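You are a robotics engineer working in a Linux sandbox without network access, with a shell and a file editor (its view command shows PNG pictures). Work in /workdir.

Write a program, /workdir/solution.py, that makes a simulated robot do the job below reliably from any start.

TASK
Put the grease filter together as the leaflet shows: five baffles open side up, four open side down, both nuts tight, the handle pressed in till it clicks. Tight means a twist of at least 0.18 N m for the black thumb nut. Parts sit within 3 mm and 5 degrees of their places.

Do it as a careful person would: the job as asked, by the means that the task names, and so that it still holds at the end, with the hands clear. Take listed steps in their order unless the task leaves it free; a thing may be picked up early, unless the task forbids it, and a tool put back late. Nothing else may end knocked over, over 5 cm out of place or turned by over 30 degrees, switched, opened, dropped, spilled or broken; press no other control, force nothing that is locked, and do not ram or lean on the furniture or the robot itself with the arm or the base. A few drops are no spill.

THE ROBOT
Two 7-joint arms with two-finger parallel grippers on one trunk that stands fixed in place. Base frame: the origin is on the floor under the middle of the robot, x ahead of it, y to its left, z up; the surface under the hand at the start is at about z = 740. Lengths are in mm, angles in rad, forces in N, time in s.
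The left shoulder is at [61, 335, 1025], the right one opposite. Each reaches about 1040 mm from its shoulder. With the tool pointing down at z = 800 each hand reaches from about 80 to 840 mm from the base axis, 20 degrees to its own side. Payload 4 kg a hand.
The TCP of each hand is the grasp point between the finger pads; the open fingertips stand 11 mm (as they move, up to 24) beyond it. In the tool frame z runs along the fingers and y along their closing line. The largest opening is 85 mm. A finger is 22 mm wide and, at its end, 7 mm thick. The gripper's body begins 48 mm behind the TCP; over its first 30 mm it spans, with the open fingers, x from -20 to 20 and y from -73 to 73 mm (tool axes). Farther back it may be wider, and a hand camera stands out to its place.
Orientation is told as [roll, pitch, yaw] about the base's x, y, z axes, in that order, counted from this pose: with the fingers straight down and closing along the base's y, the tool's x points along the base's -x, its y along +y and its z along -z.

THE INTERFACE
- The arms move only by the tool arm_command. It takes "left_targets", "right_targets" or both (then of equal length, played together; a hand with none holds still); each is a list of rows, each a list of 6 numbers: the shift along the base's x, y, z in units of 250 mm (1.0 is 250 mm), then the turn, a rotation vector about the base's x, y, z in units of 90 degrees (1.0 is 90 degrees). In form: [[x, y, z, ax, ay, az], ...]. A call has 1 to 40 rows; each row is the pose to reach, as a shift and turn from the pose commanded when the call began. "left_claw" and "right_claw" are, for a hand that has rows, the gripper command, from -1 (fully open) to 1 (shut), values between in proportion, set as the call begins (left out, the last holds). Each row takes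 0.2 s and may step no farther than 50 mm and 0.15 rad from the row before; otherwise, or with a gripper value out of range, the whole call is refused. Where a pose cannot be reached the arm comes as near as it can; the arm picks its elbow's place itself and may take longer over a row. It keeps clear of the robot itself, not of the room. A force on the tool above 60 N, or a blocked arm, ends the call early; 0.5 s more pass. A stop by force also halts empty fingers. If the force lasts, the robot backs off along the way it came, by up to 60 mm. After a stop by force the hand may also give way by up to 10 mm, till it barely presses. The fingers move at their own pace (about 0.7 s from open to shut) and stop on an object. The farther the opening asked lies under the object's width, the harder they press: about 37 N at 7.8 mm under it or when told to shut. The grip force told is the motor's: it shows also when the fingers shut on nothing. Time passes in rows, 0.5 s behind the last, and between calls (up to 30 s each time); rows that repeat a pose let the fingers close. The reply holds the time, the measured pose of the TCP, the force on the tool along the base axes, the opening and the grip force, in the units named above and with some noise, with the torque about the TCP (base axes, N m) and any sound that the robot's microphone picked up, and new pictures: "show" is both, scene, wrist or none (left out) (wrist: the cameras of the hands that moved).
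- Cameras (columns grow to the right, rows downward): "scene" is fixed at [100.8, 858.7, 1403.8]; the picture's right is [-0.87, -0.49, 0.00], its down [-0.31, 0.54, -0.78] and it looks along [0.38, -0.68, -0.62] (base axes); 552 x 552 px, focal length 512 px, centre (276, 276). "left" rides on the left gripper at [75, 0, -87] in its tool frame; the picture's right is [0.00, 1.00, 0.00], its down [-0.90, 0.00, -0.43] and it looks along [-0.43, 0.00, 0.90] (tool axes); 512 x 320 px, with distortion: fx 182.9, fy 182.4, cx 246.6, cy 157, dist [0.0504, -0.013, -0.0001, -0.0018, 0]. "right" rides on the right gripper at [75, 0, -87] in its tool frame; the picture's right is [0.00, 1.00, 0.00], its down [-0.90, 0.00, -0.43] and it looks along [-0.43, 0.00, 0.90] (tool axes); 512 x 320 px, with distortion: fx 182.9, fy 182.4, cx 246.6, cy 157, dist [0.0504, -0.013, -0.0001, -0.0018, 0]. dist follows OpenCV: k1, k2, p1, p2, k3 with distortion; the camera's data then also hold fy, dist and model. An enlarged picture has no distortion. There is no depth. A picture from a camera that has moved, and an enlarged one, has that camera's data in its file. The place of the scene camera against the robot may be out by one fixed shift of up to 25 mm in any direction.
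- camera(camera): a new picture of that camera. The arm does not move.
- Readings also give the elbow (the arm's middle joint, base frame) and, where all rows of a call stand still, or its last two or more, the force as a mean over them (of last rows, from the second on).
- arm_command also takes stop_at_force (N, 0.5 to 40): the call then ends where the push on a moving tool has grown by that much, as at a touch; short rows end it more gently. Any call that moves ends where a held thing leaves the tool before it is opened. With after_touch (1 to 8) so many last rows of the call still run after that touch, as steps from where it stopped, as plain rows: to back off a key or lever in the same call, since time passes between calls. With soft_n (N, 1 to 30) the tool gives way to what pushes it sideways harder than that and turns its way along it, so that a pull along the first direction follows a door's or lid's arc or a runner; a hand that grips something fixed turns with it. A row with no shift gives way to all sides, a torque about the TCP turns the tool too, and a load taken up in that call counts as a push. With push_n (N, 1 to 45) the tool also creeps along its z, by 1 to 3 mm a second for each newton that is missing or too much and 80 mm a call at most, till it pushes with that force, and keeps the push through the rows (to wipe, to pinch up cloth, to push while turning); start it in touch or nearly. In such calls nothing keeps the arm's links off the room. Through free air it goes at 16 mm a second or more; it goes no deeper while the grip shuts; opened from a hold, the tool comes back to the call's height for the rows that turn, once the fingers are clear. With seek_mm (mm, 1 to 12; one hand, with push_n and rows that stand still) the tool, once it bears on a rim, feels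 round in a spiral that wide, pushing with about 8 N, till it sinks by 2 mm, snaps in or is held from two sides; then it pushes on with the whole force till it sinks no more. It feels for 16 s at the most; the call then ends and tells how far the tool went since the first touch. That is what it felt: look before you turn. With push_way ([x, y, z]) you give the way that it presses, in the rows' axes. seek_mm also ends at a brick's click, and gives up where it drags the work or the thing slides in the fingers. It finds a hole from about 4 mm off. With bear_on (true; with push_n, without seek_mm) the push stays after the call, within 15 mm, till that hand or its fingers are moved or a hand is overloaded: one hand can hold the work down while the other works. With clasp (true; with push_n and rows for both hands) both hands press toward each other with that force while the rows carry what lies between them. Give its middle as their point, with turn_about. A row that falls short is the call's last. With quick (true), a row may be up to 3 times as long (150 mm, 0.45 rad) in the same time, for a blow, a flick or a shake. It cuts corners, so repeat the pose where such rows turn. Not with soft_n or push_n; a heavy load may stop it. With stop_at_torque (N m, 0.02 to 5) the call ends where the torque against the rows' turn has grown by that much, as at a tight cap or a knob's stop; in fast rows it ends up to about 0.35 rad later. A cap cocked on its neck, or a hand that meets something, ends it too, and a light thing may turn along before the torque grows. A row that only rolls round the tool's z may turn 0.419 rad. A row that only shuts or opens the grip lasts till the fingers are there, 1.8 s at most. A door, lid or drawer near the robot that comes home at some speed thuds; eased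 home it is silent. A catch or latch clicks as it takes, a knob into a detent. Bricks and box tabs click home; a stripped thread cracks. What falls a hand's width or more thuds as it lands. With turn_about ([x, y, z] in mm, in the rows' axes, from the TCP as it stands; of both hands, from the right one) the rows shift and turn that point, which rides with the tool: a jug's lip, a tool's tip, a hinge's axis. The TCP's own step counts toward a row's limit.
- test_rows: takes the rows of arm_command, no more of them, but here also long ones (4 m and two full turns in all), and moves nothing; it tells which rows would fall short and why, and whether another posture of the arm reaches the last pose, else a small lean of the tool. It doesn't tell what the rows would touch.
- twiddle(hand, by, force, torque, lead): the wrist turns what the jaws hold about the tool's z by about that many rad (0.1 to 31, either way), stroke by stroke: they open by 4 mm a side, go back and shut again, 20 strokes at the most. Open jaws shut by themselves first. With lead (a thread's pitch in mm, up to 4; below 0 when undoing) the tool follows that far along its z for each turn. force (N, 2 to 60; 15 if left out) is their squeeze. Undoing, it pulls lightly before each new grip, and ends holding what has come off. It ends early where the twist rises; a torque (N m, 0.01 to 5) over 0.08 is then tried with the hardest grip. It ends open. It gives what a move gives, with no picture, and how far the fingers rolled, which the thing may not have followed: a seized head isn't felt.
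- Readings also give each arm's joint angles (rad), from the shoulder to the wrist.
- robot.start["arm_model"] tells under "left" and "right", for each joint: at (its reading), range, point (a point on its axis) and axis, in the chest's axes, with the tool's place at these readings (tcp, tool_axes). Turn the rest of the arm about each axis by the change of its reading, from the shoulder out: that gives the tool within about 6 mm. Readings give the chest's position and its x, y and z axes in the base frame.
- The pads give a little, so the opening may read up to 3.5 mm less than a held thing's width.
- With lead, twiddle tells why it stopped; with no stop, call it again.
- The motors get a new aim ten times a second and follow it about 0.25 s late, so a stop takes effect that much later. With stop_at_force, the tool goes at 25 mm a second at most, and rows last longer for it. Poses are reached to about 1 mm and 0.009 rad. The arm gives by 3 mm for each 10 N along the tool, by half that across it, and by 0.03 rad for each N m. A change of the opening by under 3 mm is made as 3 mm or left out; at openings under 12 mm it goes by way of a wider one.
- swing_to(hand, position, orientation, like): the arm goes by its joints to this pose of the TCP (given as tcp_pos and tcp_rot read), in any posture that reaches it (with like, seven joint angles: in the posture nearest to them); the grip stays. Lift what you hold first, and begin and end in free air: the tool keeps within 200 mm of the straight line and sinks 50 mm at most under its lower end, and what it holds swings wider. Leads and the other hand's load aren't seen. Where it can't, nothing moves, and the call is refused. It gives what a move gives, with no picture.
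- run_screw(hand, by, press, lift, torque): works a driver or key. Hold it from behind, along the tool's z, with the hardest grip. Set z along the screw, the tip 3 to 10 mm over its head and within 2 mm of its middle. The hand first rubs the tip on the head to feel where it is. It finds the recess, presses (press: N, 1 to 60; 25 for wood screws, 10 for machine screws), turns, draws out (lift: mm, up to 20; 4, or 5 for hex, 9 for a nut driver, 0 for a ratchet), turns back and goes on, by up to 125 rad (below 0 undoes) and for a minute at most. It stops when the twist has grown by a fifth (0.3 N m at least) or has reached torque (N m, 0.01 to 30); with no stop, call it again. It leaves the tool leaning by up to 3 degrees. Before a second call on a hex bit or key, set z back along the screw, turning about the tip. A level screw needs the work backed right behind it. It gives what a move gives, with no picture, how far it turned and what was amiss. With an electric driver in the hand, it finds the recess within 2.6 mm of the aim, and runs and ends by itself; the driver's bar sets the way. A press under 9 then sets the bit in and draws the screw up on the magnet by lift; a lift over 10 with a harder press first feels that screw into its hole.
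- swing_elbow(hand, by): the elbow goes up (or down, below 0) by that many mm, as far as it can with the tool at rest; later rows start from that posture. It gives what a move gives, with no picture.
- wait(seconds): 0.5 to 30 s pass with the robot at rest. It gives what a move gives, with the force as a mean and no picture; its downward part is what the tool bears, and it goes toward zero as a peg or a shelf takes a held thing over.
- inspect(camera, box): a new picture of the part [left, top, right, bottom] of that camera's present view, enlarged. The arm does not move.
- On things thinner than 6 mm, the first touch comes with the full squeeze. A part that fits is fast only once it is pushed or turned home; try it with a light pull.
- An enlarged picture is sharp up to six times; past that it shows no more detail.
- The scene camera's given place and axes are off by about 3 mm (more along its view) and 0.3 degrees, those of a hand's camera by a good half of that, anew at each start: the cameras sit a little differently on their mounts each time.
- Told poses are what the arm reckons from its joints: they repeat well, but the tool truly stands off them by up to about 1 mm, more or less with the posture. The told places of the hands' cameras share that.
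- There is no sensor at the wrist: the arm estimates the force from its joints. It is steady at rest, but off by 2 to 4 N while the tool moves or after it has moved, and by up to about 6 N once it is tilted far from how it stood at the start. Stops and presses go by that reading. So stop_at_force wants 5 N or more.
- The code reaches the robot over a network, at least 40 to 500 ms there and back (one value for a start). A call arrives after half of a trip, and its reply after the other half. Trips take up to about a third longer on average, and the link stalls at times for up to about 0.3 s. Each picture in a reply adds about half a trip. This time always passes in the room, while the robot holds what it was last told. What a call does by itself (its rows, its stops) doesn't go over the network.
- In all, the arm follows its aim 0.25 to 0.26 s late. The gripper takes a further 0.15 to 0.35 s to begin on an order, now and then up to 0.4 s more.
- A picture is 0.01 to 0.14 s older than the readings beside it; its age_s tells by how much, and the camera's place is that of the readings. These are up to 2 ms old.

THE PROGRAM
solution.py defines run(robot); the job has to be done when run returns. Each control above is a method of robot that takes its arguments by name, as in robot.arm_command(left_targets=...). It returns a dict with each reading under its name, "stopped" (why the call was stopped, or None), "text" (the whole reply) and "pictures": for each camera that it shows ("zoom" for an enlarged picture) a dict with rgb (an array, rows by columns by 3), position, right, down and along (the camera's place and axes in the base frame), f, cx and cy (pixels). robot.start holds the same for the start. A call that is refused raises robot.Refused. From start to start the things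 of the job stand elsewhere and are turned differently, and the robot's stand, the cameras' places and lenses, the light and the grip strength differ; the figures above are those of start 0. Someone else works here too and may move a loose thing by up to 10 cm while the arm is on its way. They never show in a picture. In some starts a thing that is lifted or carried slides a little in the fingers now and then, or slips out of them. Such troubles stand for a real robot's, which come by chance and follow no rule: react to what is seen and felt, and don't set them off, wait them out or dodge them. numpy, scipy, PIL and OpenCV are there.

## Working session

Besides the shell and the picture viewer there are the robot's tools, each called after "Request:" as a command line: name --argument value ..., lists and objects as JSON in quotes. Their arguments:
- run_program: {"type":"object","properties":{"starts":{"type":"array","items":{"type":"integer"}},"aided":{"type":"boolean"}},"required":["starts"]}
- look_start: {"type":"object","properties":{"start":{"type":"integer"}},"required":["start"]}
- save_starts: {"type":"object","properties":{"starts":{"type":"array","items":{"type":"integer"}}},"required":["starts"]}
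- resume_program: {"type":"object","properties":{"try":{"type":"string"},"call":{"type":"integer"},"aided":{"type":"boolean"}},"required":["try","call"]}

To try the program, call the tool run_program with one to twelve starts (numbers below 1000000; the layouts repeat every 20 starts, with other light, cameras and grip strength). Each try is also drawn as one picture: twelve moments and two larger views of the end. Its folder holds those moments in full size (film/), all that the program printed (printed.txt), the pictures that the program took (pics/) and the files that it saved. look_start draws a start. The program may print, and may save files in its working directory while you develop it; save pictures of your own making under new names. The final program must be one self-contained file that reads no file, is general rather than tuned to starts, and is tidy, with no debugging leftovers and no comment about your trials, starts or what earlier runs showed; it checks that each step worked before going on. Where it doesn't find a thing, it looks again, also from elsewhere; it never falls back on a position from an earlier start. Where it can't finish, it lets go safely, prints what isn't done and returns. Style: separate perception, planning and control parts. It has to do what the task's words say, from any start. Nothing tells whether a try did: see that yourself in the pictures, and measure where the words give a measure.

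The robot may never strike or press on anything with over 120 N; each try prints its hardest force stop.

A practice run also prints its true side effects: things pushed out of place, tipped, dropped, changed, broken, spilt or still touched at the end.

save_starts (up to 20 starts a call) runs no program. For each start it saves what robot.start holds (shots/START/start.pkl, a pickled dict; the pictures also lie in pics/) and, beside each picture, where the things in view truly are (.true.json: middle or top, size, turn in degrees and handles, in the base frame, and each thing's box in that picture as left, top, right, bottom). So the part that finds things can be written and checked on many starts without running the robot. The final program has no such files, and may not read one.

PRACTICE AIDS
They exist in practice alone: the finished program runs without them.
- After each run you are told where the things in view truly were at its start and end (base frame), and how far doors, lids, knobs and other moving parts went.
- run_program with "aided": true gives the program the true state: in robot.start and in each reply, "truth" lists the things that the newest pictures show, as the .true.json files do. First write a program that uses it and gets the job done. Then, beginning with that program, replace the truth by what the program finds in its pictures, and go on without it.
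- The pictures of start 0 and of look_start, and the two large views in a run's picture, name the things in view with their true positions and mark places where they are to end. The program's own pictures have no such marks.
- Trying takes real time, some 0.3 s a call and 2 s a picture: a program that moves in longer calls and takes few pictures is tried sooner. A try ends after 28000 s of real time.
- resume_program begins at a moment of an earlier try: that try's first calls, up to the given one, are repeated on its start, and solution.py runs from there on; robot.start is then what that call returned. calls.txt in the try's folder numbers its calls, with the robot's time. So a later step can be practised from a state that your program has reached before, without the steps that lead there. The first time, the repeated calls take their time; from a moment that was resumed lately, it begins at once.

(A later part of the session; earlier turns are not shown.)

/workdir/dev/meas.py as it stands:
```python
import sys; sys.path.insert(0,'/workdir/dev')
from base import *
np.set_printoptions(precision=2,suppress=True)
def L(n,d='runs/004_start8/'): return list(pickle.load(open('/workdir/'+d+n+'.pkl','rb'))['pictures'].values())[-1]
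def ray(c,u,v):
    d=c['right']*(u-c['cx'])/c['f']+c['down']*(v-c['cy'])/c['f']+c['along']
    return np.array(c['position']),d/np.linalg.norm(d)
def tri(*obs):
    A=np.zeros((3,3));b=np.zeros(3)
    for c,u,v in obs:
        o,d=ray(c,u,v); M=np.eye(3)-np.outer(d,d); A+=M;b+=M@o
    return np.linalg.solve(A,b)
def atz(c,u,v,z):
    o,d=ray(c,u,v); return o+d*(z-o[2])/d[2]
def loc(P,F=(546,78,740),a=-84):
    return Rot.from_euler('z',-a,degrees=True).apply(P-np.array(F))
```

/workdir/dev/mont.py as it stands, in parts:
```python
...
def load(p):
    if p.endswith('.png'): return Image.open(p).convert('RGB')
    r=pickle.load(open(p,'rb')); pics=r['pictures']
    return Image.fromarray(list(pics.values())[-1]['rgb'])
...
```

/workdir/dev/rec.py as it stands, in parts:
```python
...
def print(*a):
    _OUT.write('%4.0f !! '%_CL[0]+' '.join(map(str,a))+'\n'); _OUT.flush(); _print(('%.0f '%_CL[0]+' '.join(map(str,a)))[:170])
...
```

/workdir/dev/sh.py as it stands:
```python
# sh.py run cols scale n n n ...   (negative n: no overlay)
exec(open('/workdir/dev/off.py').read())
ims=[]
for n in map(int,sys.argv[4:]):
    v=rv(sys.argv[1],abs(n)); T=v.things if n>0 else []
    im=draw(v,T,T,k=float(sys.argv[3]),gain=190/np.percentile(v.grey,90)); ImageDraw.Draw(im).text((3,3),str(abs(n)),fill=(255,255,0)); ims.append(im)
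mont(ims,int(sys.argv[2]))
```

```bash
cd /workdir; cut -c1-170 runs/014_start22/log.txt; echo ======; cut -c1-170 runs/014_start25/log.txt | grep -v -E "^ *[0-9]+ (frame|hold|grip)" | head -80
```

```text
  54 survey
     #1-23
     <frame [572.7  54.7 740. ] 1.6 s=0.71>
     <nut [ 347.  -147.7  740. ] 0.0 s=0.90>
     <handle, lying [ 413.7 -371.9  740. ] 152.9 s=0.85>
     <handle block [ 398.4 -250.6  740. ] 90.0 s=0.85>
     <nut [377.7 102.7 740. ] 0.0 s=0.79>
     <down [ 543.5 -264.9  740. ] -0.4 s=0.75>
     <clamp bar [360.6 335.  740. ] 77.3 s=0.75>
     <down [ 536.8 -188.   740. ] 4.2 s=0.73>
     <down [ 514.7 -111.7  740. ] 174.4 s=0.64>
     <up [473.8 556.4 740. ] 153.2 s=0.61>
     <up [545.2 325.  740. ] 0.6 s=0.60>
     <down [ 676.8 -345.1  740. ] 171.3 s=0.59>
     <up [563.7 456.3 740. ] -0.0 s=0.57>
     <up [619.  245.9 740. ] -1.5 s=0.50>
     <down [547.7 391.7 740. ] 174.3 s=0.46>
     <obstacle [688. 762. 740.] 0.0 s=1.00>
     <obstacle [ 460. -595.  740.] 0.0 s=1.00>
     <obstacle [ 607. -601.  740.] 0.0 s=1.00>
     <obstacle [ 555. -601.  740.] 0.0 s=1.00>
     <obstacle [ 498. -601.  740.] 0.0 s=1.00>
  54 plan side 1 cost 8.3 <up [619.  245.9 740. ] -1.5 s=0.50> grasp [ 25.  -17.4   5.5] tilt 0 w 2 seat [-100.    0.    3.]
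  88 examine #25 <up [618.6 242.2 740. ] -1.6 s=0.72> <down [619.2 242.  740. ] -1.7 s=0.69> [-0.4 -3.7]
  94 grip l [643.1 223.9 768.5] w=2.5 F=[0.4, 0.3, -0.9] 
  99 hold #26 <up [474.5  52.3 818.3] 91.2 s=0.63> [ 1.3 -1.2  0.4 -0.5  0.1 -0.1]
  99 frame #26 <frame [576.   51.7 739.3] 1.6 s=0.56> [ 3.3 -3.1]
 100 hold #27 <up [476.8  48.5 783.5] 91.6 s=0.67> [ 0.2  0.3 -1.4  0.1 -0.1 -0.1]
 100 frame #27 <frame [576.1  51.7 739.5] 1.6 s=0.77> [0.1 0. ]
 103 lowered l [492.3  72.9 804.5] w=2.5 F=[-0.3, 0.8, -1.6] touch [ -0.1   0.  -32.1  -0.1  -0.2  -0.1]
 110 sought l [492.3  73.5 770.5] w=2.5 F=[0.4, 0.2, 1.5]  sides; the commanded pose is now the measured one [0.5 0.3 1.9 0.8 5.8 0.1]
 115 frame #28 <frame [575.9  52.  739.1] 1.5 s=0.68> [-0.3  0.3]
 115 confirm #28 <up [476.8  51.2 747.3] 91.6 s=0.68> [ 1.8 -0.9  4.3  0.   0.   0.1]
 115 !! Setback with the outer baffles, open side up: the baffle, open side up is not seen in its seat
 163 survey
     #29-44
     <frame [572.7  54.8 740. ] 1.6 s=0.71>
     <nut [ 347.  -147.5  740. ] 0.0 s=0.89>
     <handle block [ 398.3 -250.4  740. ] 90.1 s=0.85>
     <handle, lying [ 413.7 -372.1  740. ] 152.8 s=0.85>
     <nut [377.7 102.7 740. ] 0.0 s=0.79>
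     <clamp bar [360.5 335.  740. ] 77.3 s=0.75>
     <down [ 543.6 -265.   740. ] -0.4 s=0.74>
     <down [ 536.8 -187.8  740. ] 4.2 s=0.71>
     <down [ 514.7 -111.3  740. ] 174.5 s=0.63>
     <up [473.8 556.5 740. ] 153.2 s=0.62>
     <up [545.1 324.7 740. ] 0.5 s=0.60>
     <up [563.6 456.3 740. ] -0.2 s=0.59>
     <down [ 676.8 -344.9  740. ] 171.3 s=0.59>
     <up [549.1 391.5 740. ] 174.2 s=0.57>
     <obstacle [688. 761. 740.] 0.0 s=1.00>
     <obstacle [ 459. -596.  740.] 0.0 s=1.00>
     <obstacle [ 607. -601.  740.] 0.0 s=1.00>
     <obstacle [ 555. -601.  740.] 0.0 s=1.00>
     <obstacle [ 499. -601.  740.] 0.0 s=1.00>
 163 plan side 1 cost 8.5 <up [545.1 324.7 740. ] 0.5 s=0.60> grasp [25.  17.4  5.5] tilt 0 w 2 seat [100.   0.   3.]
 191 examine #45 <up [545.  321.9 740. ] 0.6 s=0.86> <down [545.5 322.1 740. ] 0.8 s=0.71> [-0.1 -2.8]
 197 grip l [570.  339.8 768.6] w=2.5 F=[-0.4, 0.1, -0.5] 
 202 hold #46 <up [672.   57.7 817.4] 91.6 s=0.77> [ 1.3  1.   0.3  0.3 -0.7 -0.1]
 202 frame #46 <frame [574.8  52.3 738.3] 1.5 s=0.60> [ 2.1 -2.5]
 203 hold #47 <up [674.9  54.  785.6] 91.5 s=0.81> [ 0.1  0.3  0.7  0.1  0.1 -0.1]
 203 frame #47 <frame [574.6  52.3 739.8] 1.5 s=0.74> [-0.2  0. ]
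 206 lowered l [658.3  77.5 784.6] w=2.5 F=[-0.2, 1.5, 1.2] touch [ -1.1   0.9 -14.5  -0.2  -0.7  -0. ]
 212 sought l [657.5  78.4 770.6] w=2.5 F=[0.9, 1.0, 0.3]  sides; the commanded pose is now the measured one [-0.   0.  -0.5  0.5  8.3  0.1]
 218 frame #48 <frame [574.5  52.6 738. ] 1.5 s=0.82> [-0.1  0.3]
 218 confirm #48 <up [676.   56.7 743. ] 91.8 s=0.65> [ 1.4 -1.6  0.   0.   0.   0.3]
 218 plan side 1 cost 8.8 <up [549.2 389.1 740. ] 173.5 s=0.57> grasp [-25.  -17.4   5.5] tilt 0 w 2 seat [-100.    0.    3.]
 223 examine #49 <up [548.8 389.  740. ] 174.1 s=0.76> <down [549.5 389.2 740. ] 174.5 s=0.70> [-0.4 -0.1]
 230 grip l [572.2 369.3 768.9] w=2.5 F=[-2.2, 1.2, 1.6] 
 235 hold #50 <up [475.8  49.6 816.6] -88.5 s=0.62> [-0.9  0.9 -1.   0.2  0.4 -0.1]
 235 frame #50 <frame [575.4  51.6 738. ] 1.6 s=0.68> [ 1. -1.]
 236 hold #51 <up [476.7  48.1 784.9] -88.3 s=0.64> [ 0.   0.4  0.  -0.   0.1  0.2]
 236 frame #51 <frame [575.7  51.7 737.9] 1.5 s=0.72> [0.3 0.2]
 239 lowered l [491.4  74.3 796.1] w=2.5 F=[0.1, 1.6, 0.1] touch [  0.2   0.1 -23.9  -0.2  -0.4  -0.1]
 245 sought l [490.8  75.4 789.4] w=2.5 F=[-0.3, -1.0, -0.5]  sides; the commanded pose is now the measured one [  1.4  -0.5 -17.2  -0.2   1.9  -0.9]
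 246 hold #52 <up [476.1  48.1 784.5] -88.6 s=0.70> [ 0.2 -0.4 -0.4 -0.4 -0.7 -0.1]
 246 frame #52 <frame [575.4  51.6 738. ] 1.5 s=0.72> [-0.2 -0.1]
 249 lowered l [490.8  73.9 795.8] w=2.5 F=[0.0, 1.2, 1.4] touch [  0.3  -0.3 -22.8  -0.3  -0.4   0.2]
 255 sought l [490.6  74.9 788.7] w=2.5 F=[-0.5, 0.2, 0.5]  sides; the commanded pose is now the measured one [  1.2  -0.5 -15.7   0.6   3.5  -0.8]
 256 hold #53 <up [475.6  47.4 785.9] -88.4 s=0.78> [ 0.4 -0.   0.8 -0.8 -3.2  0.2]
 256 frame #53 <frame [575.2  51.6 738.4] 1.4 s=0.73> [-0.2 -0. ]
 259 lowered l [491.1  72.4 795.6] w=2.5 F=[-0.6, 2.2, 1.2] touch [  1.2   0.8 -21.8   0.3  -0.7  -0.1]
 265 sought l [491.2  74.5 788.3] w=2.5 F=[-0.3, 1.0, 0.8]  sides; the commanded pose is now the measured one [  2.9   0.8 -14.4   1.4   3.7  -0.5]
 265 !! Setback with the outer baffles, open side up: the baffle, open side up does not go into its seat
 321 survey
     #54-69
     <frame [572.5  55.4 740. ] 1.4 s=0.66>
     <nut [ 346.8 -147.6  740. ] 0.0 s=0.89>
     <handle, lying [ 413.7 -372.   740. ] 152.9 s=0.86>
     <handle block [ 398.1 -250.5  740. ] 90.2 s=0.85>
     <nut [377.7 102.8 740. ] 0.0 s=0.79>
     <down [ 543.5 -264.8  740. ] -0.4 s=0.76>
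     <clamp bar [360.4 335.  740. ] 77.3 s=0.76>
     <down [ 536.7 -187.9  740. ] 4.2 s=0.72>
     <down [ 514.6 -111.5  740. ] 174.4 s=0.63>
     <up [473.9 556.5 740. ] 153.3 s=0.63>
     <up [563.6 456.3 740. ] -0.1 s=0.59>
     <up [548.9 390.3 740. ] 174.0 s=0.59>
     <down [ 676.7 -345.1  740. ] 171.3 s=0.58>
     <down [ 218.9 -336.5  740. ] 90.9 s=0.43>
     <obstacle [687. 762. 740.] 0.0 s=1.00>
     <obstacle [ 460. -600.  740.] 0.0 s=1.00>
     <obstacle [ 607. -601.  740.] 0.0 s=1.00>
     <obstacle [ 554. -600.  740.] 0.0 s=1.00>
     <obstacle [ 499. -601.  740.] 0.0 s=1.00>
 321 plan side 1 cost 8.8 <up [548.9 390.3 740. ] 174.0 s=0.59> grasp [-25.   17.4   5.5] tilt 0 w 2 seat [-100.    0.    3.]
 350 examine #70 <up [548.8 387.  740. ] 173.8 s=0.76> <down [549.4 386.9 740. ] 173.8 s=0.69> [-0.1 -3.3]
 356 grip l [572.2 367.  768.6] w=2.5 F=[-0.4, -0.4, -1.5] 
 360 hold #71 <up [473.2  52.3 817. ] -89.2 s=0.64> [-0.7  1.  -1.1 -0.4  0.7 -0.1]
 360 frame #71 <frame [575.1  52.2 738.7] 1.3 s=0.69> [ 2.7 -3.2]
 362 hold #72 <up [475.4  49.7 783.5] -88.7 s=0.69> [-0.1 -0.1 -1.3  0.1  0.2  0. ]
 362 frame #72 <frame [575.3  52.5 738.1] 1.4 s=0.76> [0.1 0.3]
 364 lowered l [491.3  75.6 800.4] w=2.5 F=[0.2, 0.6, -2.1] touch [  0.1   0.5 -26.7   0.   -0.2   0. ]
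 370 sought l [490.8  76.9 789.3] w=2.5 F=[-1.0, 1.0, -0.6]  sides; the commanded pose is now the measured one [  1.6  -0.  -15.6   0.3   2.7  -0.1]
 372 hold #73 <up [474.9  48.7 786. ] -88.6 s=0.75> [ 0.5 -0.5  1.1 -0.7 -2.7 -0.1]
 372 frame #73 <frame [575.5  52.8 738.6] 1.2 s=0.69> [0.2 0.3]
 374 lowered l [491.6  74.9 796.1] w=2.5 F=[-0.3, 1.8, 2.3] touch [  0.9   0.6 -22.1   0.1  -0.5  -0.3]
 380 sought l [491.4  76.1 788.7] w=2.5 F=[0.0, 1.1, 1.3]  sides; the commanded pose is now the measured one [  1.9   0.3 -14.7   1.    4.2  -0.1]
 381 hold #74 <up [476.7  48.8 786.4] -88.6 s=0.79> [ 0.6 -0.1  0.8 -0.5 -3.2 -0. ]
 381 frame #74 <frame [575.9  53.4 739.5] 1.2 s=0.77> [0.4 0.7]
 385 lowered l [491.4  74.7 788.9] w=2.5 F=[-0.4, 0.6, 0.5] touch [  1.6   0.2 -14.2   0.2   0.5   0. ]
 402 sought l [493.4  77.6 788.3] w=2.5 F=[-4.0, -1.2, 5.7]  [  4.4   2.2 -13.3   0.2  -0.5   0.5]
 403 !! Setback with the outer baffles, open side up: the baffle, open side up does not go into its seat
 403 !! Given up: the baffle, open side up does not go into its seat
 418 !! Not done: outer baffles, open side up; inner baffles, open side up; baffles, open side down; clamp bar; thumb nuts; handle
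======
  67 survey
     #1-23
     <frame [578.4 -89.6 740. ] 175.6 s=0.70>
     <nut [ 395.4 -142.3  740. ] 0.0 s=0.88>
     <nut [424.1  72.9 740. ] 0.0 s=0.80>
     <handle, in its block [ 376.1 -404.8  740. ] 70.3 s=0.78>
     <down [ 526.9 -259.1  740. ] 9.7 s=0.76>
     <clamp bar [374.3 277.1 740. ] 65.6 s=0.75>
     <down [ 535.8 -513.4  740. ] 9.3 s=0.75>
     <down [ 573.4 -341.8  740. ] 178.3 s=0.72>
     <down [ 610.5 -398.5  740. ] 178.8 s=0.66>
     <up [571.6 455.5 740. ] 157.0 s=0.65>
     <up [599.7 194.3 740. ] 9.5 s=0.63>
     <up [565.9 368.5 740. ] 0.5 s=0.62>
     <up [613.3 300.5 740. ] 171.3 s=0.56>
     <up [599.  101.1 740. ] 167.3 s=0.55>
     <handle block [ 557.4 -711.8  740. ] 89.2 s=0.46>
     <obstacle [361. 793. 740.] 0.0 s=1.00>
     <obstacle [690. 603. 740.] 0.0 s=1.00>
     <obstacle [ 608. -691.  740.] 0.0 s=1.00>
     <obstacle [ 499. -691.  740.] 0.0 s=1.00>
     <obstacle [ 460. -696.  740.] 0.0 s=1.00>
  67 plan side 1 cost 8.1 <up [599.7 194.3 740. ] 9.5 s=0.63> grasp [ 25.  -17.4   5.5] tilt 0 w 2 seat [100.   0.   3.]
 103 examine #25 <up [598.4 193.  740. ] 9.4 s=0.74> <down [598.9 193.  740. ] 9.4 s=0.69> [-1.4 -1.3]
 120 lowered l [497.2 -59.8 772.7] w=2.5 F=[1.1, -0.7, -0.7]  [-0.1 -0.3  0.3 -0.   0.1 -0. ]
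 126 confirm #28 <up [478.1 -82.6 744.2] 85.8 s=0.74> [0.6 0.8 1.2 0.  0.  0. ]
 126 plan side -1 cost 7.8 <up [597.8 100.9 740. ] 167.4 s=0.55> grasp [25.  17.4  5.5] tilt 0 w 2 seat [-100.    0.    3.]
 139 examine #29 <up [597.4  98.5 740. ] 167.4 s=0.74> <down [597.1  98.6 740. ] 167.7 s=0.64> [-0.3 -2.4]
 157 lowered r [664.6 -71.4 773.1] w=2.5 F=[0.1, 0.0, 0.3] touch [ 0.5 -0.1 -2.3 -0.2 -0.5  0.3]
 162 confirm #32 <up [679.6 -97.8 742.8] 85.7 s=0.76> [ 0.9 -1.6 -0.2  0.   0.   0.2]
 162 plan side 1 cost 9.4 <up [613.3 300.5 740. ] 171.3 s=0.56> grasp [0.1 0.  6.5] tilt 14 w 36 seat [-50.   0.   3.]
 173 examine #33 <up [611.8 300.1 740. ] 171.2 s=0.46> <down [608.  300.5 740. ] 171.3 s=0.55> [-1.6 -0.4]
 173 !! Setback with the inner baffles, open side up: no baffle, open side up is where one was seen
 231 survey
     #34-49
     <frame [578.7 -89.5 740. ] 175.6 s=0.65>
     <nut [ 395.4 -142.2  740. ] 0.0 s=0.89>
     <nut [424.2  73.  740. ] 0.0 s=0.79>
     <handle, in its block [ 375.9 -405.   740. ] 70.6 s=0.77>
     <clamp bar [374.3 277.1 740. ] 65.6 s=0.77>
     <down [ 526.9 -259.   740. ] 9.7 s=0.75>
     <down [ 535.8 -513.4  740. ] 9.3 s=0.75>
     <down [ 573.5 -341.7  740. ] 178.3 s=0.71>
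     <down [ 610.6 -398.3  740. ] 178.8 s=0.65>
     <up [571.2 455.6 740. ] 156.8 s=0.63>
     <up [565.8 368.4 740. ] 0.4 s=0.62>
     <up [613.  300.4 740. ] 171.3 s=0.54>
     <handle block [ 499.  -712.2  740. ] 89.9 s=0.46>
     <obstacle [361. 791. 740.] 0.0 s=1.00>
     <obstacle [691. 604. 740.] 0.0 s=1.00>
     <obstacle [ 608. -691.  740.] 0.0 s=1.00>
     <obstacle [ 555. -691.  740.] 0.0 s=1.00>
     <obstacle [ 460. -697.  740.] 0.0 s=1.00>
 231 plan side 1 cost 9.4 <up [613.  300.4 740. ] 171.3 s=0.54> grasp [0.1 0.  6.5] tilt 14 w 36 seat [-50.   0.   3.]
 260 examine #50 <up [611.8 300.  740. ] 171.3 s=0.48> <down [608.  300.4 740. ] 171.3 s=0.60> [-1.3 -0.5]
 260 !! Setback with the inner baffles, open side up: no baffle, open side up is where one was seen
 317 survey
     #51-66
     <frame [578.5 -89.6 740. ] 175.6 s=0.67>
     <nut [ 395.3 -142.3  740. ] 0.0 s=0.89>
     <nut [422.8  73.5 740. ] 0.0 s=0.79>
     <handle, in its block [ 375.8 -404.9  740. ] 70.2 s=0.78>
     <clamp bar [374.4 277.1 740. ] 65.5 s=0.77>
     <down [ 526.9 -259.1  740. ] 9.7 s=0.76>
     <down [ 535.7 -513.3  740. ] 9.3 s=0.75>
     <down [ 573.3 -341.7  740. ] 178.3 s=0.71>
     <down [ 610.4 -398.3  740. ] 178.8 s=0.66>
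     <up [565.8 368.5 740. ] 0.4 s=0.64>
     <up [571.7 455.5 740. ] 156.9 s=0.64>
     <handle block [ 603.7 -711.8  740. ] 88.9 s=0.46>
     <obstacle [690. 603. 740.] 0.0 s=1.00>
     <obstacle [ 555. -691.  740.] 0.0 s=1.00>
     <obstacle [ 499. -692.  740.] 0.0 s=1.00>
     <obstacle [ 460. -696.  740.] 0.0 s=1.00>
 317 plan side 1 cost 9.8 <up [571.7 455.5 740. ] 156.9 s=0.64> grasp [0.1 0.  6.5] tilt 14 w 36 seat [-50.   0.   3.]
 347 examine #67 <up [570.5 455.5 740. ] 156.7 s=0.48> <down [566.9 456.3 740. ] 157.1 s=0.48> [-1.2 -0.1]
 366 lowered l [629.5 -88.  773.3] w=36.0 F=[1.3, 0.2, 0.5]  [ 0.4 -0.2 -0.4 -0.1 -0.1  0.1]
 371 confirm #70 <up [630.2 -93.3 745.4] 86.2 s=0.57> [ 1.  -0.   2.4  0.   0.   0.3]
 371 plan side 1 cost 5.1 <up [565.2 368.1 740. ] 0.2 s=0.64> grasp [0.  0.  3.8] tilt 0 w 36 seat [0. 0. 3.]
 377 examine #71 <up [564.8 368.  740. ] 0.2 s=0.66> <down [563.2 367.9 740. ] 0.2 s=0.64> [-0.5 -0.2]
```

View /workdir/start0/pics/000_scene.png

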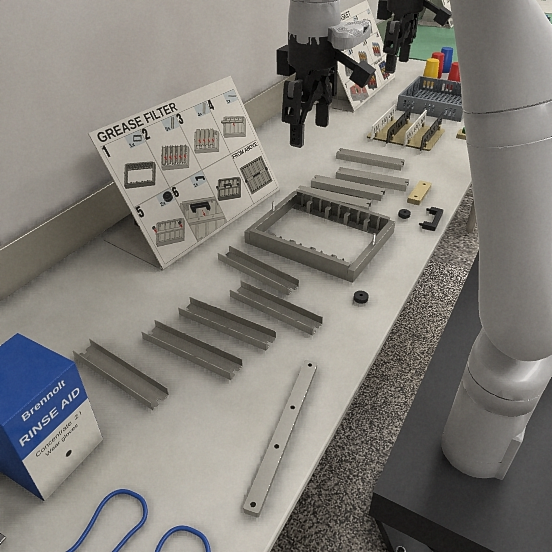

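```bash
cd /workdir; python3 dev/sh.py 014_start22 2 1.5 27 28 47 48 && python3 -c "
from PIL import Image; print(Image.open('v/a.png').size)"; python3 - <<'E'
import json,glob
for f in glob.glob('/workdir/shots/2/pics/*scene.true.json'):
    for t in json.load(open(f))['things'][:40]:
        if 'frame' in t['name'] or 'bar' in t['name']: print(t)
E
```

```text
(1536, 960)
```

View /workdir/v/a.png

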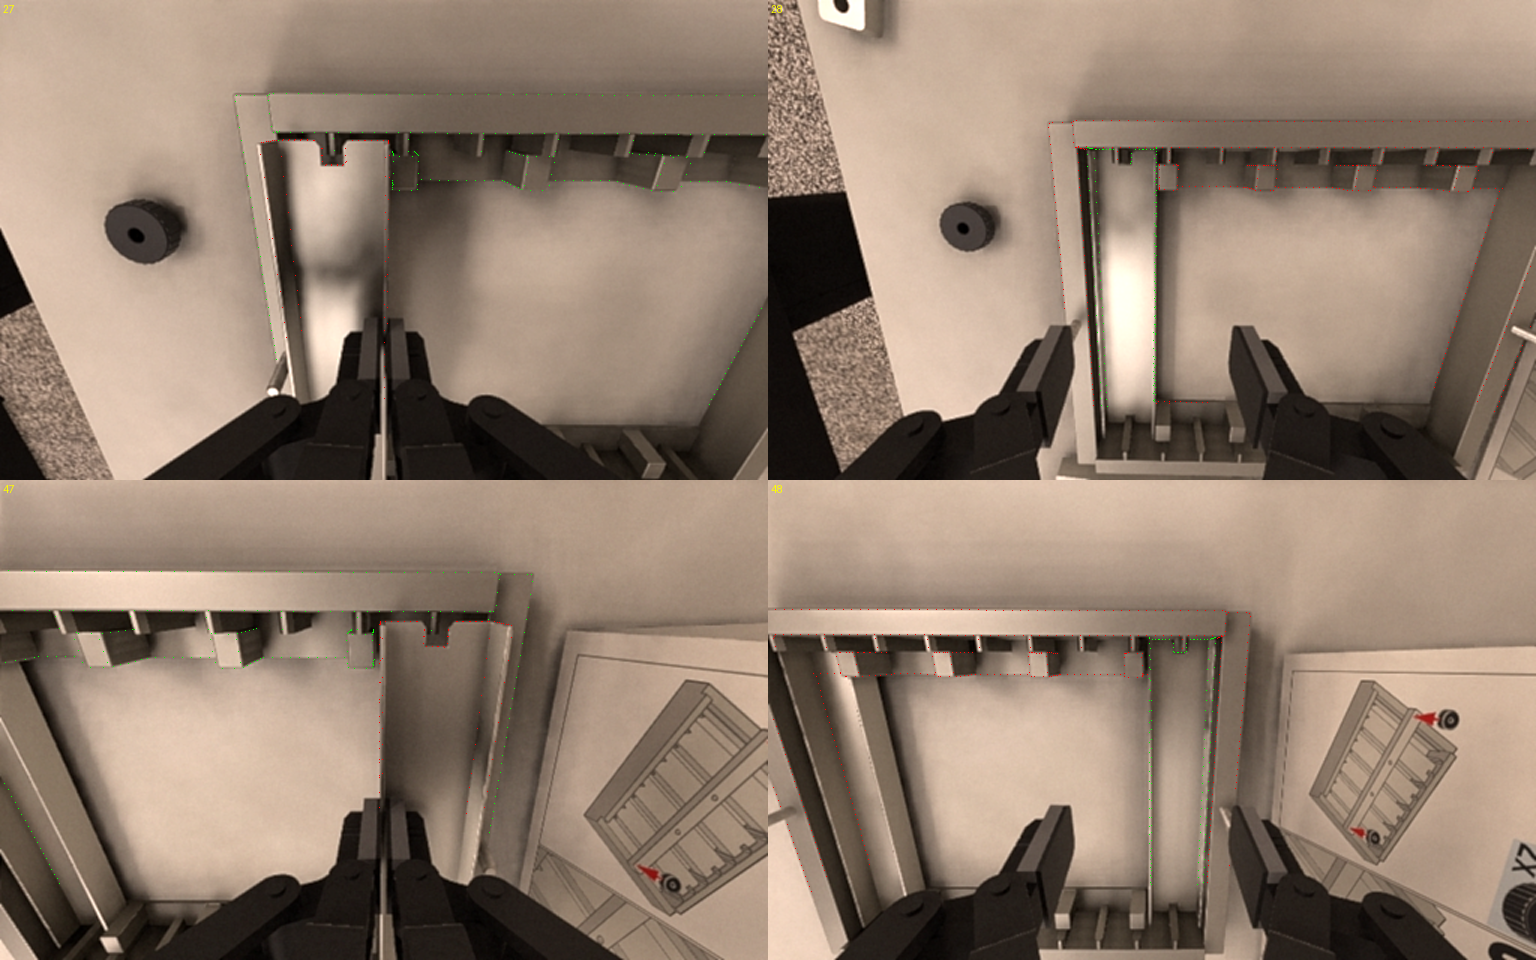

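```bash
cd /workdir; ls shots | head -30 | tr '\n' ' '; ls shots/2/pics; python3 - <<'E'
import json,glob
for f in glob.glob('/workdir/shots/2/pics/*.true.json')[:1]:
    d=json.load(open(f)); print(d.keys()); print(d['things'][:3])
E
cat dev/geofit.py; cat runs/014_start22/printed.txt | tail -5; ls runs/014_start22 | grep -v pkl | grep -v things
```

```text
0 1 10 11 12 13 14 15 16 17 18 19 2 3 4 5 6 7 8 9 000_left.json
000_left.png
000_right.json
000_right.png
000_scene.json
000_scene.png
import sys; sys.path.insert(0,'/workdir/dev')
from meas import *
from scipy.ndimage import map_coordinates, gaussian_filter1d
from scipy.optimize import least_squares
def boxedges(b):
    lo,hi=np.array(b[0::2],float),np.array(b[1::2],float); E=[]
    for ax in range(3):
        o=[i for i in range(3) if i!=ax]
        for s0 in (0,1):
            for s1 in (0,1):
                p=lo.copy(); p[o[0]]=(lo,hi)[s0][o[0]]; p[o[1]]=(lo,hi)[s1][o[1]]; q=p.copy(); q[ax]=hi[ax]; E.append((p,q))
    return E
def srt(b): 
    return [min(b[0],b[1]),max(b[0],b[1]),min(b[2],b[3]),max(b[2],b[3]),min(b[4],b[5]),max(b[4],b[5])]
def hidden(P,o,boxes,eps=0.3):
    B=np.array(boxes,float); lo=B[:,0::2]+eps; hi=B[:,1::2]-eps
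    d=(o-P); d=np.where(abs(d)<1e-9,1e-9,d)
    t0=(lo[None]-P[:,None])/d[:,None]; t1=(hi[None]-P[:,None])/d[:,None]
    a=np.minimum(t0,t1).max(2); b=np.maximum(t0,t1).min(2)
    return ((a<b)&(b>0)&(a<1)).any(1)
def frame(p):
    E=[];B=[]
    for s in (1,-1):
        for b in ([-p['xi'],p['xi'],s*p['yi'],s*108,0,p['hl']],[s*p['xi'],s*134,-108,108,0,p['hs']]):
            b=srt(b);B.append(b);E+=boxedges(b)
        b=srt([-p['xi'],p['xi'],s*p['yl'],s*p['yi'],0,p['zl']]);B.append(b);E+=boxedges(b)[:4]
        for k in range(-4,5):
            x=k*p['pitch']
            b=srt([x-p['rw'],x+p['rw'],s*p['yr'],s*p['yi'],p['zl'],p['zr']]);B.append(b);E+=boxedges(b)
            for t in (1,-1):
                E.append((np.array([x+t*p['rt'],s*p['yr'],p['zt']]),np.array([x+t*p['rt'],s*p['yi'],p['zt']])))
                E.append((np.array([x+t*p['rt'],s*p['yr'],p['zt']]),np.array([x+t*p['rw'],s*p['yr'],p['zr']])))
            E.append((np.array([x-p['rt'],s*p['yr'],p['zt']]),np.array([x+p['rt'],s*p['yr'],p['zt']])))
            if k%2:
                b=srt([x-p['pw'],x+p['pw'],s*p['p0'],s*p['p1'],p['zl'],p['zp']]);B.append(b);E+=boxedges(b)
    return np.array(E),B
def gfit(model,p0,cams,T0,free_cam=True,S=(5,4,3,2,2,1.5),step=2.0,out=None,fix=()):
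    keys=[k for k in p0 if k not in fix]; p=dict(p0)
    E,B=model(p); n=np.maximum(1,(np.linalg.norm(E[:,1]-E[:,0],axis=1)/step).astype(int))
    idx=np.repeat(np.arange(len(E)),n); fr=np.concatenate([(np.arange(k)+.5)/k for k in n])[:,None]
    def pts(p):
        E,B=model(p); return E[idx,0]*(1-fr)+E[idx,1]*fr,(E[idx,1]-E[idx,0]),B
    ims=[cv2.GaussianBlur(c['rgb'].astype(np.float32).mean(2),(0,0),0.6) for c in cams]
    x=np.r_[[p[k] for k in keys],np.zeros(6*len(cams))]; nk=len(keys)
    def world(P,x,j):
        d=x[nk+6*j:nk+6*j+6]; return (Rot.from_rotvec(d[3:]/100).apply(P)+d[:3])@T0[:3,:3].T+T0[:3,3]
    for s in S:
        p.update(zip(keys,x[:nk])); P,D,B=pts(p); M=[]
        for j,c in enumerate(cams):
            o=(c['position']-T0[:3,3])@T0[:3,:3]
            u=proj(c,world(P,x,j)); t=proj(c,world(P+D/np.linalg.norm(D,axis=1)[:,None]*.1,x,j))-u; t/=np.linalg.norm(t,axis=1)[:,None]; nr=np.c_[-t[:,1],t[:,0]]
            ok=~hidden(P,o,B)&(u[:,0]>8)&(u[:,0]<504)&(u[:,1]>8)&(u[:,1]<312)
            ss=np.arange(-s-2,s+2.01,.25); G=u[:,None,None]+nr[:,None,None]*ss[None,:,None,None]+t[:,None,None]*np.array([-1.5,0,1.5])[None,None,:,None]-0.5
            pr=map_coordinates(ims[j],[G[...,1],G[...,0]],order=1).mean(2)
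            g=np.hypot(gaussian_filter1d(pr,3,axis=1,order=1),4*gaussian_filter1d(pr,3,axis=1,order=2))*4
            sc=g*np.exp(-.5*(ss/s)**2); k=sc.argmax(1); gm=g[np.arange(len(k)),k]
            ok&=(gm>1.5)&(abs(ss[k])<s)&(pr.min(1)>38)
            M.append((ok,u+nr*ss[k][:,None],nr,u))
        def res(x):
            q=dict(p); q.update(zip(keys,x[:nk])); P,_,_=pts(q); R=[]
            for j,c in enumerate(cams):
                ok,m,nr,_=M[j]; R.append(((proj(c,world(P[ok],x,j))-m[ok])*nr[ok]).sum(1))
            d=x[nk:].reshape(-1,6)
            return np.concatenate(R+[((d-d.mean(0))*3).ravel(),d.mean(0)*.3])
        x=least_squares(res,x,loss='cauchy',f_scale=0.7,max_nfev=8).x
    p.update(zip(keys,x[:nk])); print({k:round(float(v),2) for k,v in p.items()}); print(x[nk:].reshape(-1,6))
    if out:
        from mont import mont,Image
        o=[]
        for j,c in enumerate(cams):
            im=cv2.resize(c['rgb'],None,fx=1.5,fy=1.5); ok,m,nr,u=M[j]
            for a in u[ok]*1.5: im[int(a[1]),int(a[0])]=(255,0,0)
            o.append(Image.fromarray(im))
        mont(o[:4],2,out)
    return p
def Tz(c,a):
    T=np.eye(4);T[:3,:3]=Rot.from_euler('z',a,degrees=True).as_matrix();T[:3,3]=c;return T
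if __name__=='__main__':
    cams=[L(n+'_z') for n in ['top1','top4','obl0','obl1','top0','top2','top3','obl4']]
    F=np.array([546,78,740.])+Rot.from_euler('z',-84,degrees=True).apply([1.5,0,0])
    gfit(frame,dict(xi=120,yi=96.5,hl=34,hs=28,yl=74,zl=2,pitch=25,rw=2.2,rt=1,yr=89.5,zr=29,zt=34,pw=4.6,p0=76,p1=88,zp=25),cams,Tz(F,-84),S=(8,6,5,4,3,2,2,1.5),out='/workdir/v/a.png')
265 Setback with the outer baffles, open side up: the baffle, open side up does not go into its seat
403 Setback with the outer baffles, open side up: the baffle, open side up does not go into its seat
403 Given up: the baffle, open side up does not go into its seat
418 Not done: outer baffles, open side up; inner baffles, open side up; baffles, open side down; clamp bar; thumb nuts; handle
real 276 s, cpu 89 s, 74 pictures
calls.txt
film
film.png
log.txt
pics
printed.txt
solution.py
```

```bash
cd /workdir; find shots -name "*.true.json" | head -5; find shots -name "*.true.json" | wc -l; ls shots/2 shots/0 shots/0/pics; python3 - <<'E'
import json,glob
for f in glob.glob('/workdir/shots/*/pics/*scene.true.json')[:1]:
    d=json.load(open(f)); print(f,d.keys()); 
    for t in d['things'][:30]: print(str(t)[:220])
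E
cat dev/x_common.py; ls -la runs/014_start22/pics | head -5; du -sh runs
```

```text
shots/3/pics/000_scene.true.json
shots/3/pics/000_right.true.json
shots/3/pics/000_left.true.json
shots/8/pics/000_scene.true.json
shots/8/pics/000_right.true.json
24
shots/0:
pics
start.pkl

shots/0/pics:
000_left.json
000_left.png
000_right.json
000_right.png
000_scene.json
000_scene.png

shots/2:
pics
start.pkl
/workdir/shots/3/pics/000_scene.true.json dict_keys(['time_s', 'things'])
{'name': 'filter frame', 'centre': [518.0, 69.0, 768.0], 'size': [268.0, 216.0, 56.0], 'yaw': 170.0, 'tilt': 0, 'foot_top_z': [740.0, 796.0], 'box': [209, 141, 372, 267]}
{'name': 'steel baffle', 'centre': [483.0, 252.0, 749.0], 'size': [36.0, 190.0, 18.0], 'yaw': -100.0, 'tilt': 0, 'foot_top_z': [740.0, 758.0], 'box': [217, 233, 302, 301]}
{'name': 'steel baffle', 'centre': [613.0, 327.0, 749.0], 'size': [36.0, 190.0, 18.0], 'yaw': -87.0, 'tilt': 0, 'foot_top_z': [740.0, 758.0], 'box': [135, 238, 228, 293]}
{'name': 'steel baffle', 'centre': [517.0, 393.0, 749.0], 'size': [36.0, 190.0, 18.0], 'yaw': -89.0, 'tilt': 0, 'foot_top_z': [740.0, 758.0], 'box': [153, 280, 251, 344]}
{'name': 'steel baffle', 'centre': [562.0, 451.0, 749.0], 'size': [36.0, 190.0, 18.0], 'yaw': -91.0, 'tilt': 0, 'foot_top_z': [740.0, 758.0], 'box': [114, 290, 211, 357]}
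{'name': 'steel baffle', 'centre': [540.0, 603.0, 749.0], 'size': [36.0, 190.0, 18.0], 'yaw': -77.0, 'tilt': 0, 'foot_top_z': [740.0, 758.0], 'box': [58, 368, 173, 426]}
{'name': 'steel baffle', 'centre': [529.0, -105.0, 749.0], 'size': [36.0, 190.0, 18.0], 'yaw': -90.0, 'tilt': 180, 'foot_top_z': [740.0, 758.0], 'box': [284, 130, 365, 175]}
{'name': 'steel baffle', 'centre': [500.0, -193.0, 749.0], 'size': [36.0, 190.0, 18.0], 'yaw': -90.0, 'tilt': 180, 'foot_top_z': [740.0, 758.0], 'box': [313, 115, 393, 156]}
{'name': 'steel baffle', 'centre': [565.0, -250.0, 749.0], 'size': [36.0, 190.0, 18.0], 'yaw': -87.0, 'tilt': 180, 'foot_top_z': [740.0, 758.0], 'box': [310, 96, 378, 132]}
{'name': 'steel baffle', 'centre': [571.0, -356.0, 749.0], 'size': [36.0, 190.0, 18.0], 'yaw': -82.0, 'tilt': 180, 'foot_top_z': [740.0, 758.0], 'box': [318, 74, 394, 106]}
{'name': 'clamp bar', 'centre': [336.0, 493.0, 746.0], 'size': [272.0, 22.0, 12.0], 'yaw': 107.0, 'tilt': 0, 'foot_top_z': [740.0, 752.0], 'box': [224, 331, 282, 489]}
{'name': 'black thumb nut', 'centre': [314.0, -2.0, 747.0], 'size': [28.0, 28.0, 15.0], 'yaw': 135.0, 'tilt': 0, 'foot_top_z': [740.0, 755.0], 'box': [384, 210, 399, 223]}
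{'name': 'black thumb nut', 'centre': [296.0, -140.0, 747.0], 'size': [28.0, 28.0, 15.0], 'yaw': 53.0, 'tilt': 0, 'foot_top_z': [740.0, 755.0], 'box': [417, 174, 432, 186]}
{'name': 'black filter handle', 'centre': [367.0, -135.0, 765.0], 'size': [88.0, 14.0, 40.0], 'yaw': -97.0, 'tilt': 0, 'foot_top_z': [745.0, 785.0], 'box': [382, 147, 409, 180]}
{'name': 'handle block', 'centre': [367.0, -135.0, 747.0], 'size': [104.0, 32.0, 14.0], 'yaw': -97.0, 'tilt': 0, 'foot_top_z': [740.0, 754.0], 'box': [375, 157, 411, 188]}
def setup(robot):
    arms={n:Arm(robot,n) for n in ('right','left')}
    for a in arms.values():
        s=a.side; x,y,z=400,s*420,1100; yaw=s*np.pi/2
        a.move(placed_at(a.pose,z=max(1100,a.pose[2,3])))
        a.call('swing_to',hand=a.name,position=[x,y,z],orientation=[0,0,yaw],like=[-s*0.25,0.1,0,1.6,0,1.5,1.8])
    for a in arms.values():
        s=a.side; V=[]
        for y in (60,300,540):
            a.move(tool_pose(600,s*y,1060,s*np.pi/2)); V.append(a.look([136,150,356,287]))
        a.mount=true_mount(V); print(a.name,a.mount[:3,3])
        a.move(tool_pose(400,s*540,1060,s*np.pi/2))
    return arms
def st(a,n): print('  ',n,a.pose[:3,3],'F',a.force,'w',a.opening,'spin %.2f/%.2f'%(spin(a.side,a.pose),np.pi-a.joints[6]),(a.reply['stopped'] or '')[:70],[(k,v) for k,v in a.reply.items() if 'sound' in k or 'heard' in k])
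def park(a,mid): a.move(*route(a.side,a.aim,tool_pose(400,a.side*540,1060,a.side*np.pi/2),950,mid))
def pick(a,t,g,mid):
    a.move(*route(a.side,a.aim,raised(t.pose@g.tool,75),880,mid),opening=85)
    v=a.look_at(t.corners); t=fit(t,[v],on_table(4,0.04*(t.shape.period>0))); note(v,t); print(v.n,'pick',t.shape.name,t.at,np.degrees(heading(t.pose)).round(1),round(t.support,2))
    T=t.pose@g.tool
    a.move(raised(T,40),opening=g.approach,rest=2); a.move(T,stop_at_force=8); st(a,'down'); a.grip(0); a.move(raised(a.aim,75),rest=2); st(a,'lift')
def hover(a,shape,g,frame,seat,placed,h,mid):
    hold=inverse(g.tool); T=frame.pose@seat@g.tool
    a.move(*route(a.side,a.aim,raised(T,h),T[2,3]-seat[2,3]+max(70,h+seat[2,3]),mid),rest=1)
    v=a.look([36,0,456,262]); held=Thing(shape,v.tool@hold)
    P=[Thing(s,frame.pose@p) for s,p in placed]
    f=fit(frame,[v],[2.5,2.5,1.5,0,0,0.012],[held]+P); hd=fit(held,[v],[2,0.8,1.5,0.01,0.015,0.008]); note(v,f,hd)
    print(v.n,'frame',f.at,np.degrees(heading(f.pose)).round(2),round(f.support,2),'hold',d6(inverse(held.pose)@hd.pose),round(hd.support,2))
    return f,f.pose@seat@inverse(hd.pose)@v.tool
def after(a,shape,frame,seat,placed):
    a.move(raised(a.aim,90)); a.grip(85)
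    v=a.look([36,0,456,262]); P=[Thing(s,frame.pose@p) for s,p in placed]; t=Thing(shape,frame.pose@seat)
    f=fit(frame,[v],[2.5,2.5,1.5,0,0,0.012],[t]+P); t=fit(Thing(shape,f.pose@seat),[v],[2,2,1.5,0,0,0.02],[f]+P); note(v,f,t)
    print(v.n,'after frame',f.at,round(f.support,2),'part',d6(inverse(f.pose@seat)@t.pose),round(t.support,2))
    placed.append((shape,seat)); return f
def resume(robot,mounts):
    st=dict(robot.camera(camera='left')); pics=dict(st['pictures']); pics.update(robot.camera(camera='right')['pictures'])
    base=dict(robot.wait(seconds=0.5)); base['pictures']=pics
    class P:
        start=base
        def __getattr__(s,k): return getattr(robot,k)
    arms={n:Arm(P(),n) for n in mounts}
    for n,a in arms.items(): a.mount=placed_at(a.mount,*mounts[n])
    return arms
def ex(a): print('   >>',[l for l in a.reply['text'].split('\n') if not l.startswith(('left_','right_','clock','chest'))])
total 16020
drwxr-xr-x 2 agent agent   4096 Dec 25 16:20 .
drwxr-xr-x 4 agent agent   4096 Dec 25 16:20 ..
-rw-r--r-- 1 agent agent    271 Jan  1  1970 000_left.json
-rw-r--r-- 1 agent agent 210637 Jan  1  1970 000_left.png
857M	runs
```

```bash
cd /workdir; grep -v "^     " runs/014_start21/log.txt | grep -E "lowered|sought|confirm|!!|grip|tight|examine" | cut -c1-150
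```

```text
  92 examine #25 <up [518.2 226.9 740. ] 0.2 s=0.86> <down [519.1 227.1 740. ] 0.5 s=0.68> [-0.7 -1.1]
  98 grip l [542.6 244.3 768.6] w=2.4 F=[1.5, 0.6, -0.5] 
 107 lowered l [ 576.5 -101.7  794.2] w=2.4 F=[0.5, 0.2, 0.1] touch [  0.6   0.4 -22.3  -0.3   0.6  -0.1]
 113 sought l [ 573.9 -102.2  771. ] w=2.4 F=[0.7, 0.6, 0.0]  sides; the commanded pose is now the measured one [-1.6  0.7  0.9  0.9 -8.  -0. ]
 118 confirm #28 <up [ 546.9 -119.7  745.4] 0.7 s=0.78> [-0.4 -1.1  2.4  0.   0.   0.1]
 125 examine #29 <up [515.7 167.9 740. ] 0.1 s=0.71> <down [515.1 167.8 740. ] 0.4 s=0.59> [ 0.2 -0.6]
 131 grip l [490.7 150.1 767.9] w=0.0 F=[1.1, 0.3, -0.2] 
 131 !! Setback with the outer baffles, open side up: the grip is not as wide as the part
 212 examine #46 <up [550.9 296.4 740. ] -0.9 s=0.70> <down [551.9 296.1 740. ] -0.9 s=0.65> [-0.9 -0.7]
 218 grip l [575.3 278.9 768.3] w=2.4 F=[-0.3, 0.4, 0.9] 
 226 lowered l [572.5  64.2 805.3] w=2.4 F=[1.1, 0.8, -2.2] touch [  0.2   1.  -32.5  -0.1   0.4  -0.3]
 228 sought l [571.8  63.8 793.8] w=2.4 F=[0.3, -0.5, 0.2]  sides; the commanded pose is now the measured one [ -0.3   1.3 -20.9   0.8   3.1  -0.7]
 233 lowered l [575.1  64.3 804.8] w=2.4 F=[0.8, 0.1, -1.2] touch [ -5.3   1.2 -32.   -0.    0.3  -0.1]
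 237 sought l [574.5  63.2 794.5] w=2.4 F=[-0.3, 0.9, 1.3]  sides; the commanded pose is now the measured one [ -4.1   2.1 -21.7   1.9   6.2  -0.6]
 242 lowered l [576.4  65.5 801. ] w=2.4 F=[0.4, 1.1, -1.5] touch [ -5.3   0.2 -29.2   0.    0.1  -0.4]
 244 sought l [576.   63.6 795.6] w=2.4 F=[-0.1, 1.6, -0.3]  sides; the commanded pose is now the measured one [ -4.7   1.9 -23.8   0.7   2.4  -1.2]
 245 !! Setback with the outer baffles, open side up: the baffle, open side up does not go into its seat
 333 examine #67 <up [549.1 298.3 740. ] 177.6 s=0.72> <down [550.1 298.1 740. ] 177.6 s=0.69> [-1.  -0.9]
 338 grip l [573.4 280.  768.2] w=2.4 F=[0.5, 1.2, 0.4] 
 346 lowered l [571.9  65.2 796. ] w=2.4 F=[1.3, 1.4, -1.5] touch [ -0.3  -0.2 -23.9   0.    0.2  -0.3]
 353 sought l [572.7  63.6 771. ] w=2.4 F=[0.6, 0.2, -1.2]  sides; the commanded pose is now the measured one [ 0.9  1.2  1.1  0.8 -7.6 -0. ]
 358 confirm #70 <up [545.   80.7 746.2] -179.2 s=0.75> [-0.8  0.1  3.2  0.   0.   0.1]
 361 examine #71 <up [551.  232.3 740. ] 161.3 s=0.62> <down [549.8 232.6 740. ] 161.2 s=0.46> [-0.2 -0.2]
 367 grip l [550.9 232.5 766.8] w=36.1 F=[1.3, 1.2, 0.5] 
 376 lowered l [547.  -68.6 769.9] w=36.1 F=[0.6, 1.2, 3.5]  [ 0.3  0.  -1.  -0.1 -0.5  0. ]
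 381 confirm #74 <up [547.3 -69.1 744.6] -179.3 s=0.68> [-0.8 -0.   1.6  0.   0.  -0.1]
 385 examine #75 <up [521.2 395.8 740. ] 3.2 s=0.69> <down [520.1 395.6 740. ] 3.3 s=0.37> [-0.5 -0.9]
 391 grip l [520.1 395.8 766.4] w=36.1 F=[0.9, 0.9, 0.2] 
 400 lowered l [546.9 -19.9 787.4] w=36.1 F=[-0.7, 1.8, 2.4] touch [  1.2   0.6 -18.4   0.2   0.5  -0.2]
 404 sought l [546.3 -19.9 768.4] w=36.1 F=[1.1, 0.4, -0.2]  sides; the commanded pose is now the measured one [ 0.5  0.6  0.6  0.1 -6.7  0.4]
 410 confirm #78 <up [545.2 -20.7 745.1] 0.5 s=0.59> [-1.  -0.5  2.1  0.   0.  -0.3]
 414 examine #79 <up [509.3 511.1 740. ] 14.6 s=0.71> <down [507.9 510.5 740. ] 14.7 s=0.44> [-0.7 -0.8]
 420 grip l [508.9 510.9 766.8] w=36.1 F=[0.4, 0.9, -0.2] 
 429 lowered l [547.   29.7 802.4] w=36.1 F=[0.8, 0.7, -0.5] touch [  1.   -0.2 -33.2   0.1   0.3  -0.2]
 433 sought l [545.3  29.5 787.3] w=36.1 F=[1.4, 1.0, 2.5]  sides; the commanded pose is now the measured one [ -0.8   0.  -18.1  -0.1   4.8  -0.5]
 438 lowered l [547.8  29.1 769.3] w=36.1 F=[-0.4, 0.5, 3.9]  [-0.1  0.4 -1.4  0.  -0.6  0.1]
 444 confirm #83 <up [546.2  29.4 744.6] 0.8 s=0.66> [ 0.5 -0.3  1.6  0.   0.   0. ]
 455 examine #84 <down [ 490.3 -215.   740. ] 173.2 s=0.83> <up [ 490.7 -215.   740. ] 173.3 s=0.33> [-0.4  2.2]
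 460 grip r [ 465.5 -212.1  769. ] w=36.1 F=[1.0, -0.7, -1.5] 
 469 lowered r [521.1  54.1 781.6] w=36.1 F=[1.9, -1.4, 3.2]  [-0.2 -0.  -1.2 -0.3 -0.7  0.1]
 474 confirm #87 <down [545.6  54.6 753.1] -179.5 s=0.96> [-0.2 -0.2  1.3  0.   0.  -0.1]
 480 examine #88 <down [ 547.1 -291.2  740. ] 6.3 s=0.89> <up [ 546.4 -291.3  740. ] 6.3 s=0.29> [-1.1 -2.9]
 486 grip r [ 572.  -288.4  769.1] w=36.1 F=[0.9, 0.1, -1.6] 
 494 lowered r [569.1 -96.4 782.1] w=36.1 F=[2.4, 0.9, 0.8]  [-0.1 -1.1 -1.4 -0.1 -0.4  0. ]
 500 confirm #91 <down [544.4 -99.1 753.1] 0.6 s=0.94> [-0.4 -1.4  1.3  0.   0.  -0. ]
 504 examine #92 <down [ 514.4 -353.1  740. ] -0.1 s=0.95> <up [ 516.2 -353.1  740. ] -0.0 s=0.33> [ 0.1 -0.1]
 510 grip r [ 514.7 -353.2  769.6] w=36.1 F=[1.7, -0.2, -2.0] 
 518 lowered r [543.7   3.3 781.8] w=36.1 F=[1.3, 1.1, 1.7]  [ 0.2 -1.2 -1.   0.  -0.3 -0.2]
 523 confirm #95 <down [543.2   1.  753. ] 0.6 s=0.91> [-0.6 -1.2  1.2  0.   0.  -0.1]
 527 examine #96 <down [ 582.7 -459.8  740. ] 5.1 s=0.87> <up [ 584.4 -459.6  740. ] 5.1 s=0.32> [-1.6 -0.5]
 533 grip r [ 583.1 -459.3  768.5] w=36.1 F=[1.0, -0.5, -0.2] 
 542 lowered r [544.2 -46.7 781.2] w=36.1 F=[1.9, 1.0, -0.1] touch [-0.2 -0.9 -1.8 -0.1  0.  -0. ]
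 547 confirm #99 <down [544.2 -49.2 752.8] 0.7 s=0.93> [-0.7 -1.   1.   0.   0.   0.1]
 560 examine #100 <clamp bar [346.7 301.  740. ] 109.0 s=0.90> [-0.3 -0.5]
 572 grip l [347.2 301.1 766.2] w=22.0 F=[0.8, 0.9, 1.5] 
 580 lowered l [546.4 -21.  796.9] w=22.0 F=[1.2, 1.8, 3.9]  [ 0.4 -0.2 -0.6  0.1 -0.1 -0. ]
 586 confirm #103 <clamp bar [547.3 -21.5 774. ] 90.8 s=0.91> [-0.7 -1.2  2.8  0.   0.  -0.1]
 596 examine #104 <nut [354.5 -91.9 740. ] 0.0 s=0.59> [-1.5  2.1]
 602 grip r [354.6 -91.6 767. ] w=27.5 F=[1.3, -1.7, -1.3] 
 609 lowered r [544.  105.6 815.3] w=27.5 F=[0.9, -1.5, 1.2]  [-0.1 -0.1 -5.3  0.2  0.2  0.1]
 858 tightened r [543.4 106.  809.6] w=41.1 F=[1.5, -0.9, -0.9] he twist at the wrist rose to the torque asked for 38.06 [ 0.4  0.4  0.4  0.1 -0.1 17.
 860 confirm #107 <nut [542.4 106.2 786.2] -3.6 s=0.72> [-1.9  0.2  3.   0.   0.  -0. ]
 871 examine #108 <nut [ 283.  -324.5  740. ] 0.0 s=0.66> [-0.6  2. ]
 876 grip l [ 282.9 -324.8  767. ] w=27.5 F=[1.6, 0.7, 1.6] 
 884 lowered l [ 547.9 -149.3  821.6] w=27.5 F=[1.5, 1.4, 0.2] touch [ -0.2   0.3 -10.5  -0.3   0.1  -0. ]
 888 sought l [ 547.3 -148.5  815.4] w=27.5 F=[1.6, 1.1, 0.8]  sides; the commanded pose is now the measured one [-0.9  0.9 -4.3 -0.6  0.1 -0. ]
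1137 tightened l [ 546.3 -147.6  810.3] w=42.5 F=[0.7, 1.2, 0.8] he twist at the wrist rose to the torque asked for 38.23 [-1.6  2.   0.8  0.2 -0.   4
1141 confirm #111 <nut [ 547.  -150.3  787.2] 4.2 s=0.65> [-0.7 -2.7  4.   0.   0.   0. ]
1141 !! Setback with the thumb nuts: the nut is not seen in its seat
1188 !! Setback with the thumb nuts: the seats of the thumb nuts are out of reach
1252 !! Setback with the thumb nuts: the seats of the thumb nuts are out of reach
1252 !! Given up: the seats of the thumb nuts are out of reach
1252 !! Not done: thumb nuts; handle
```

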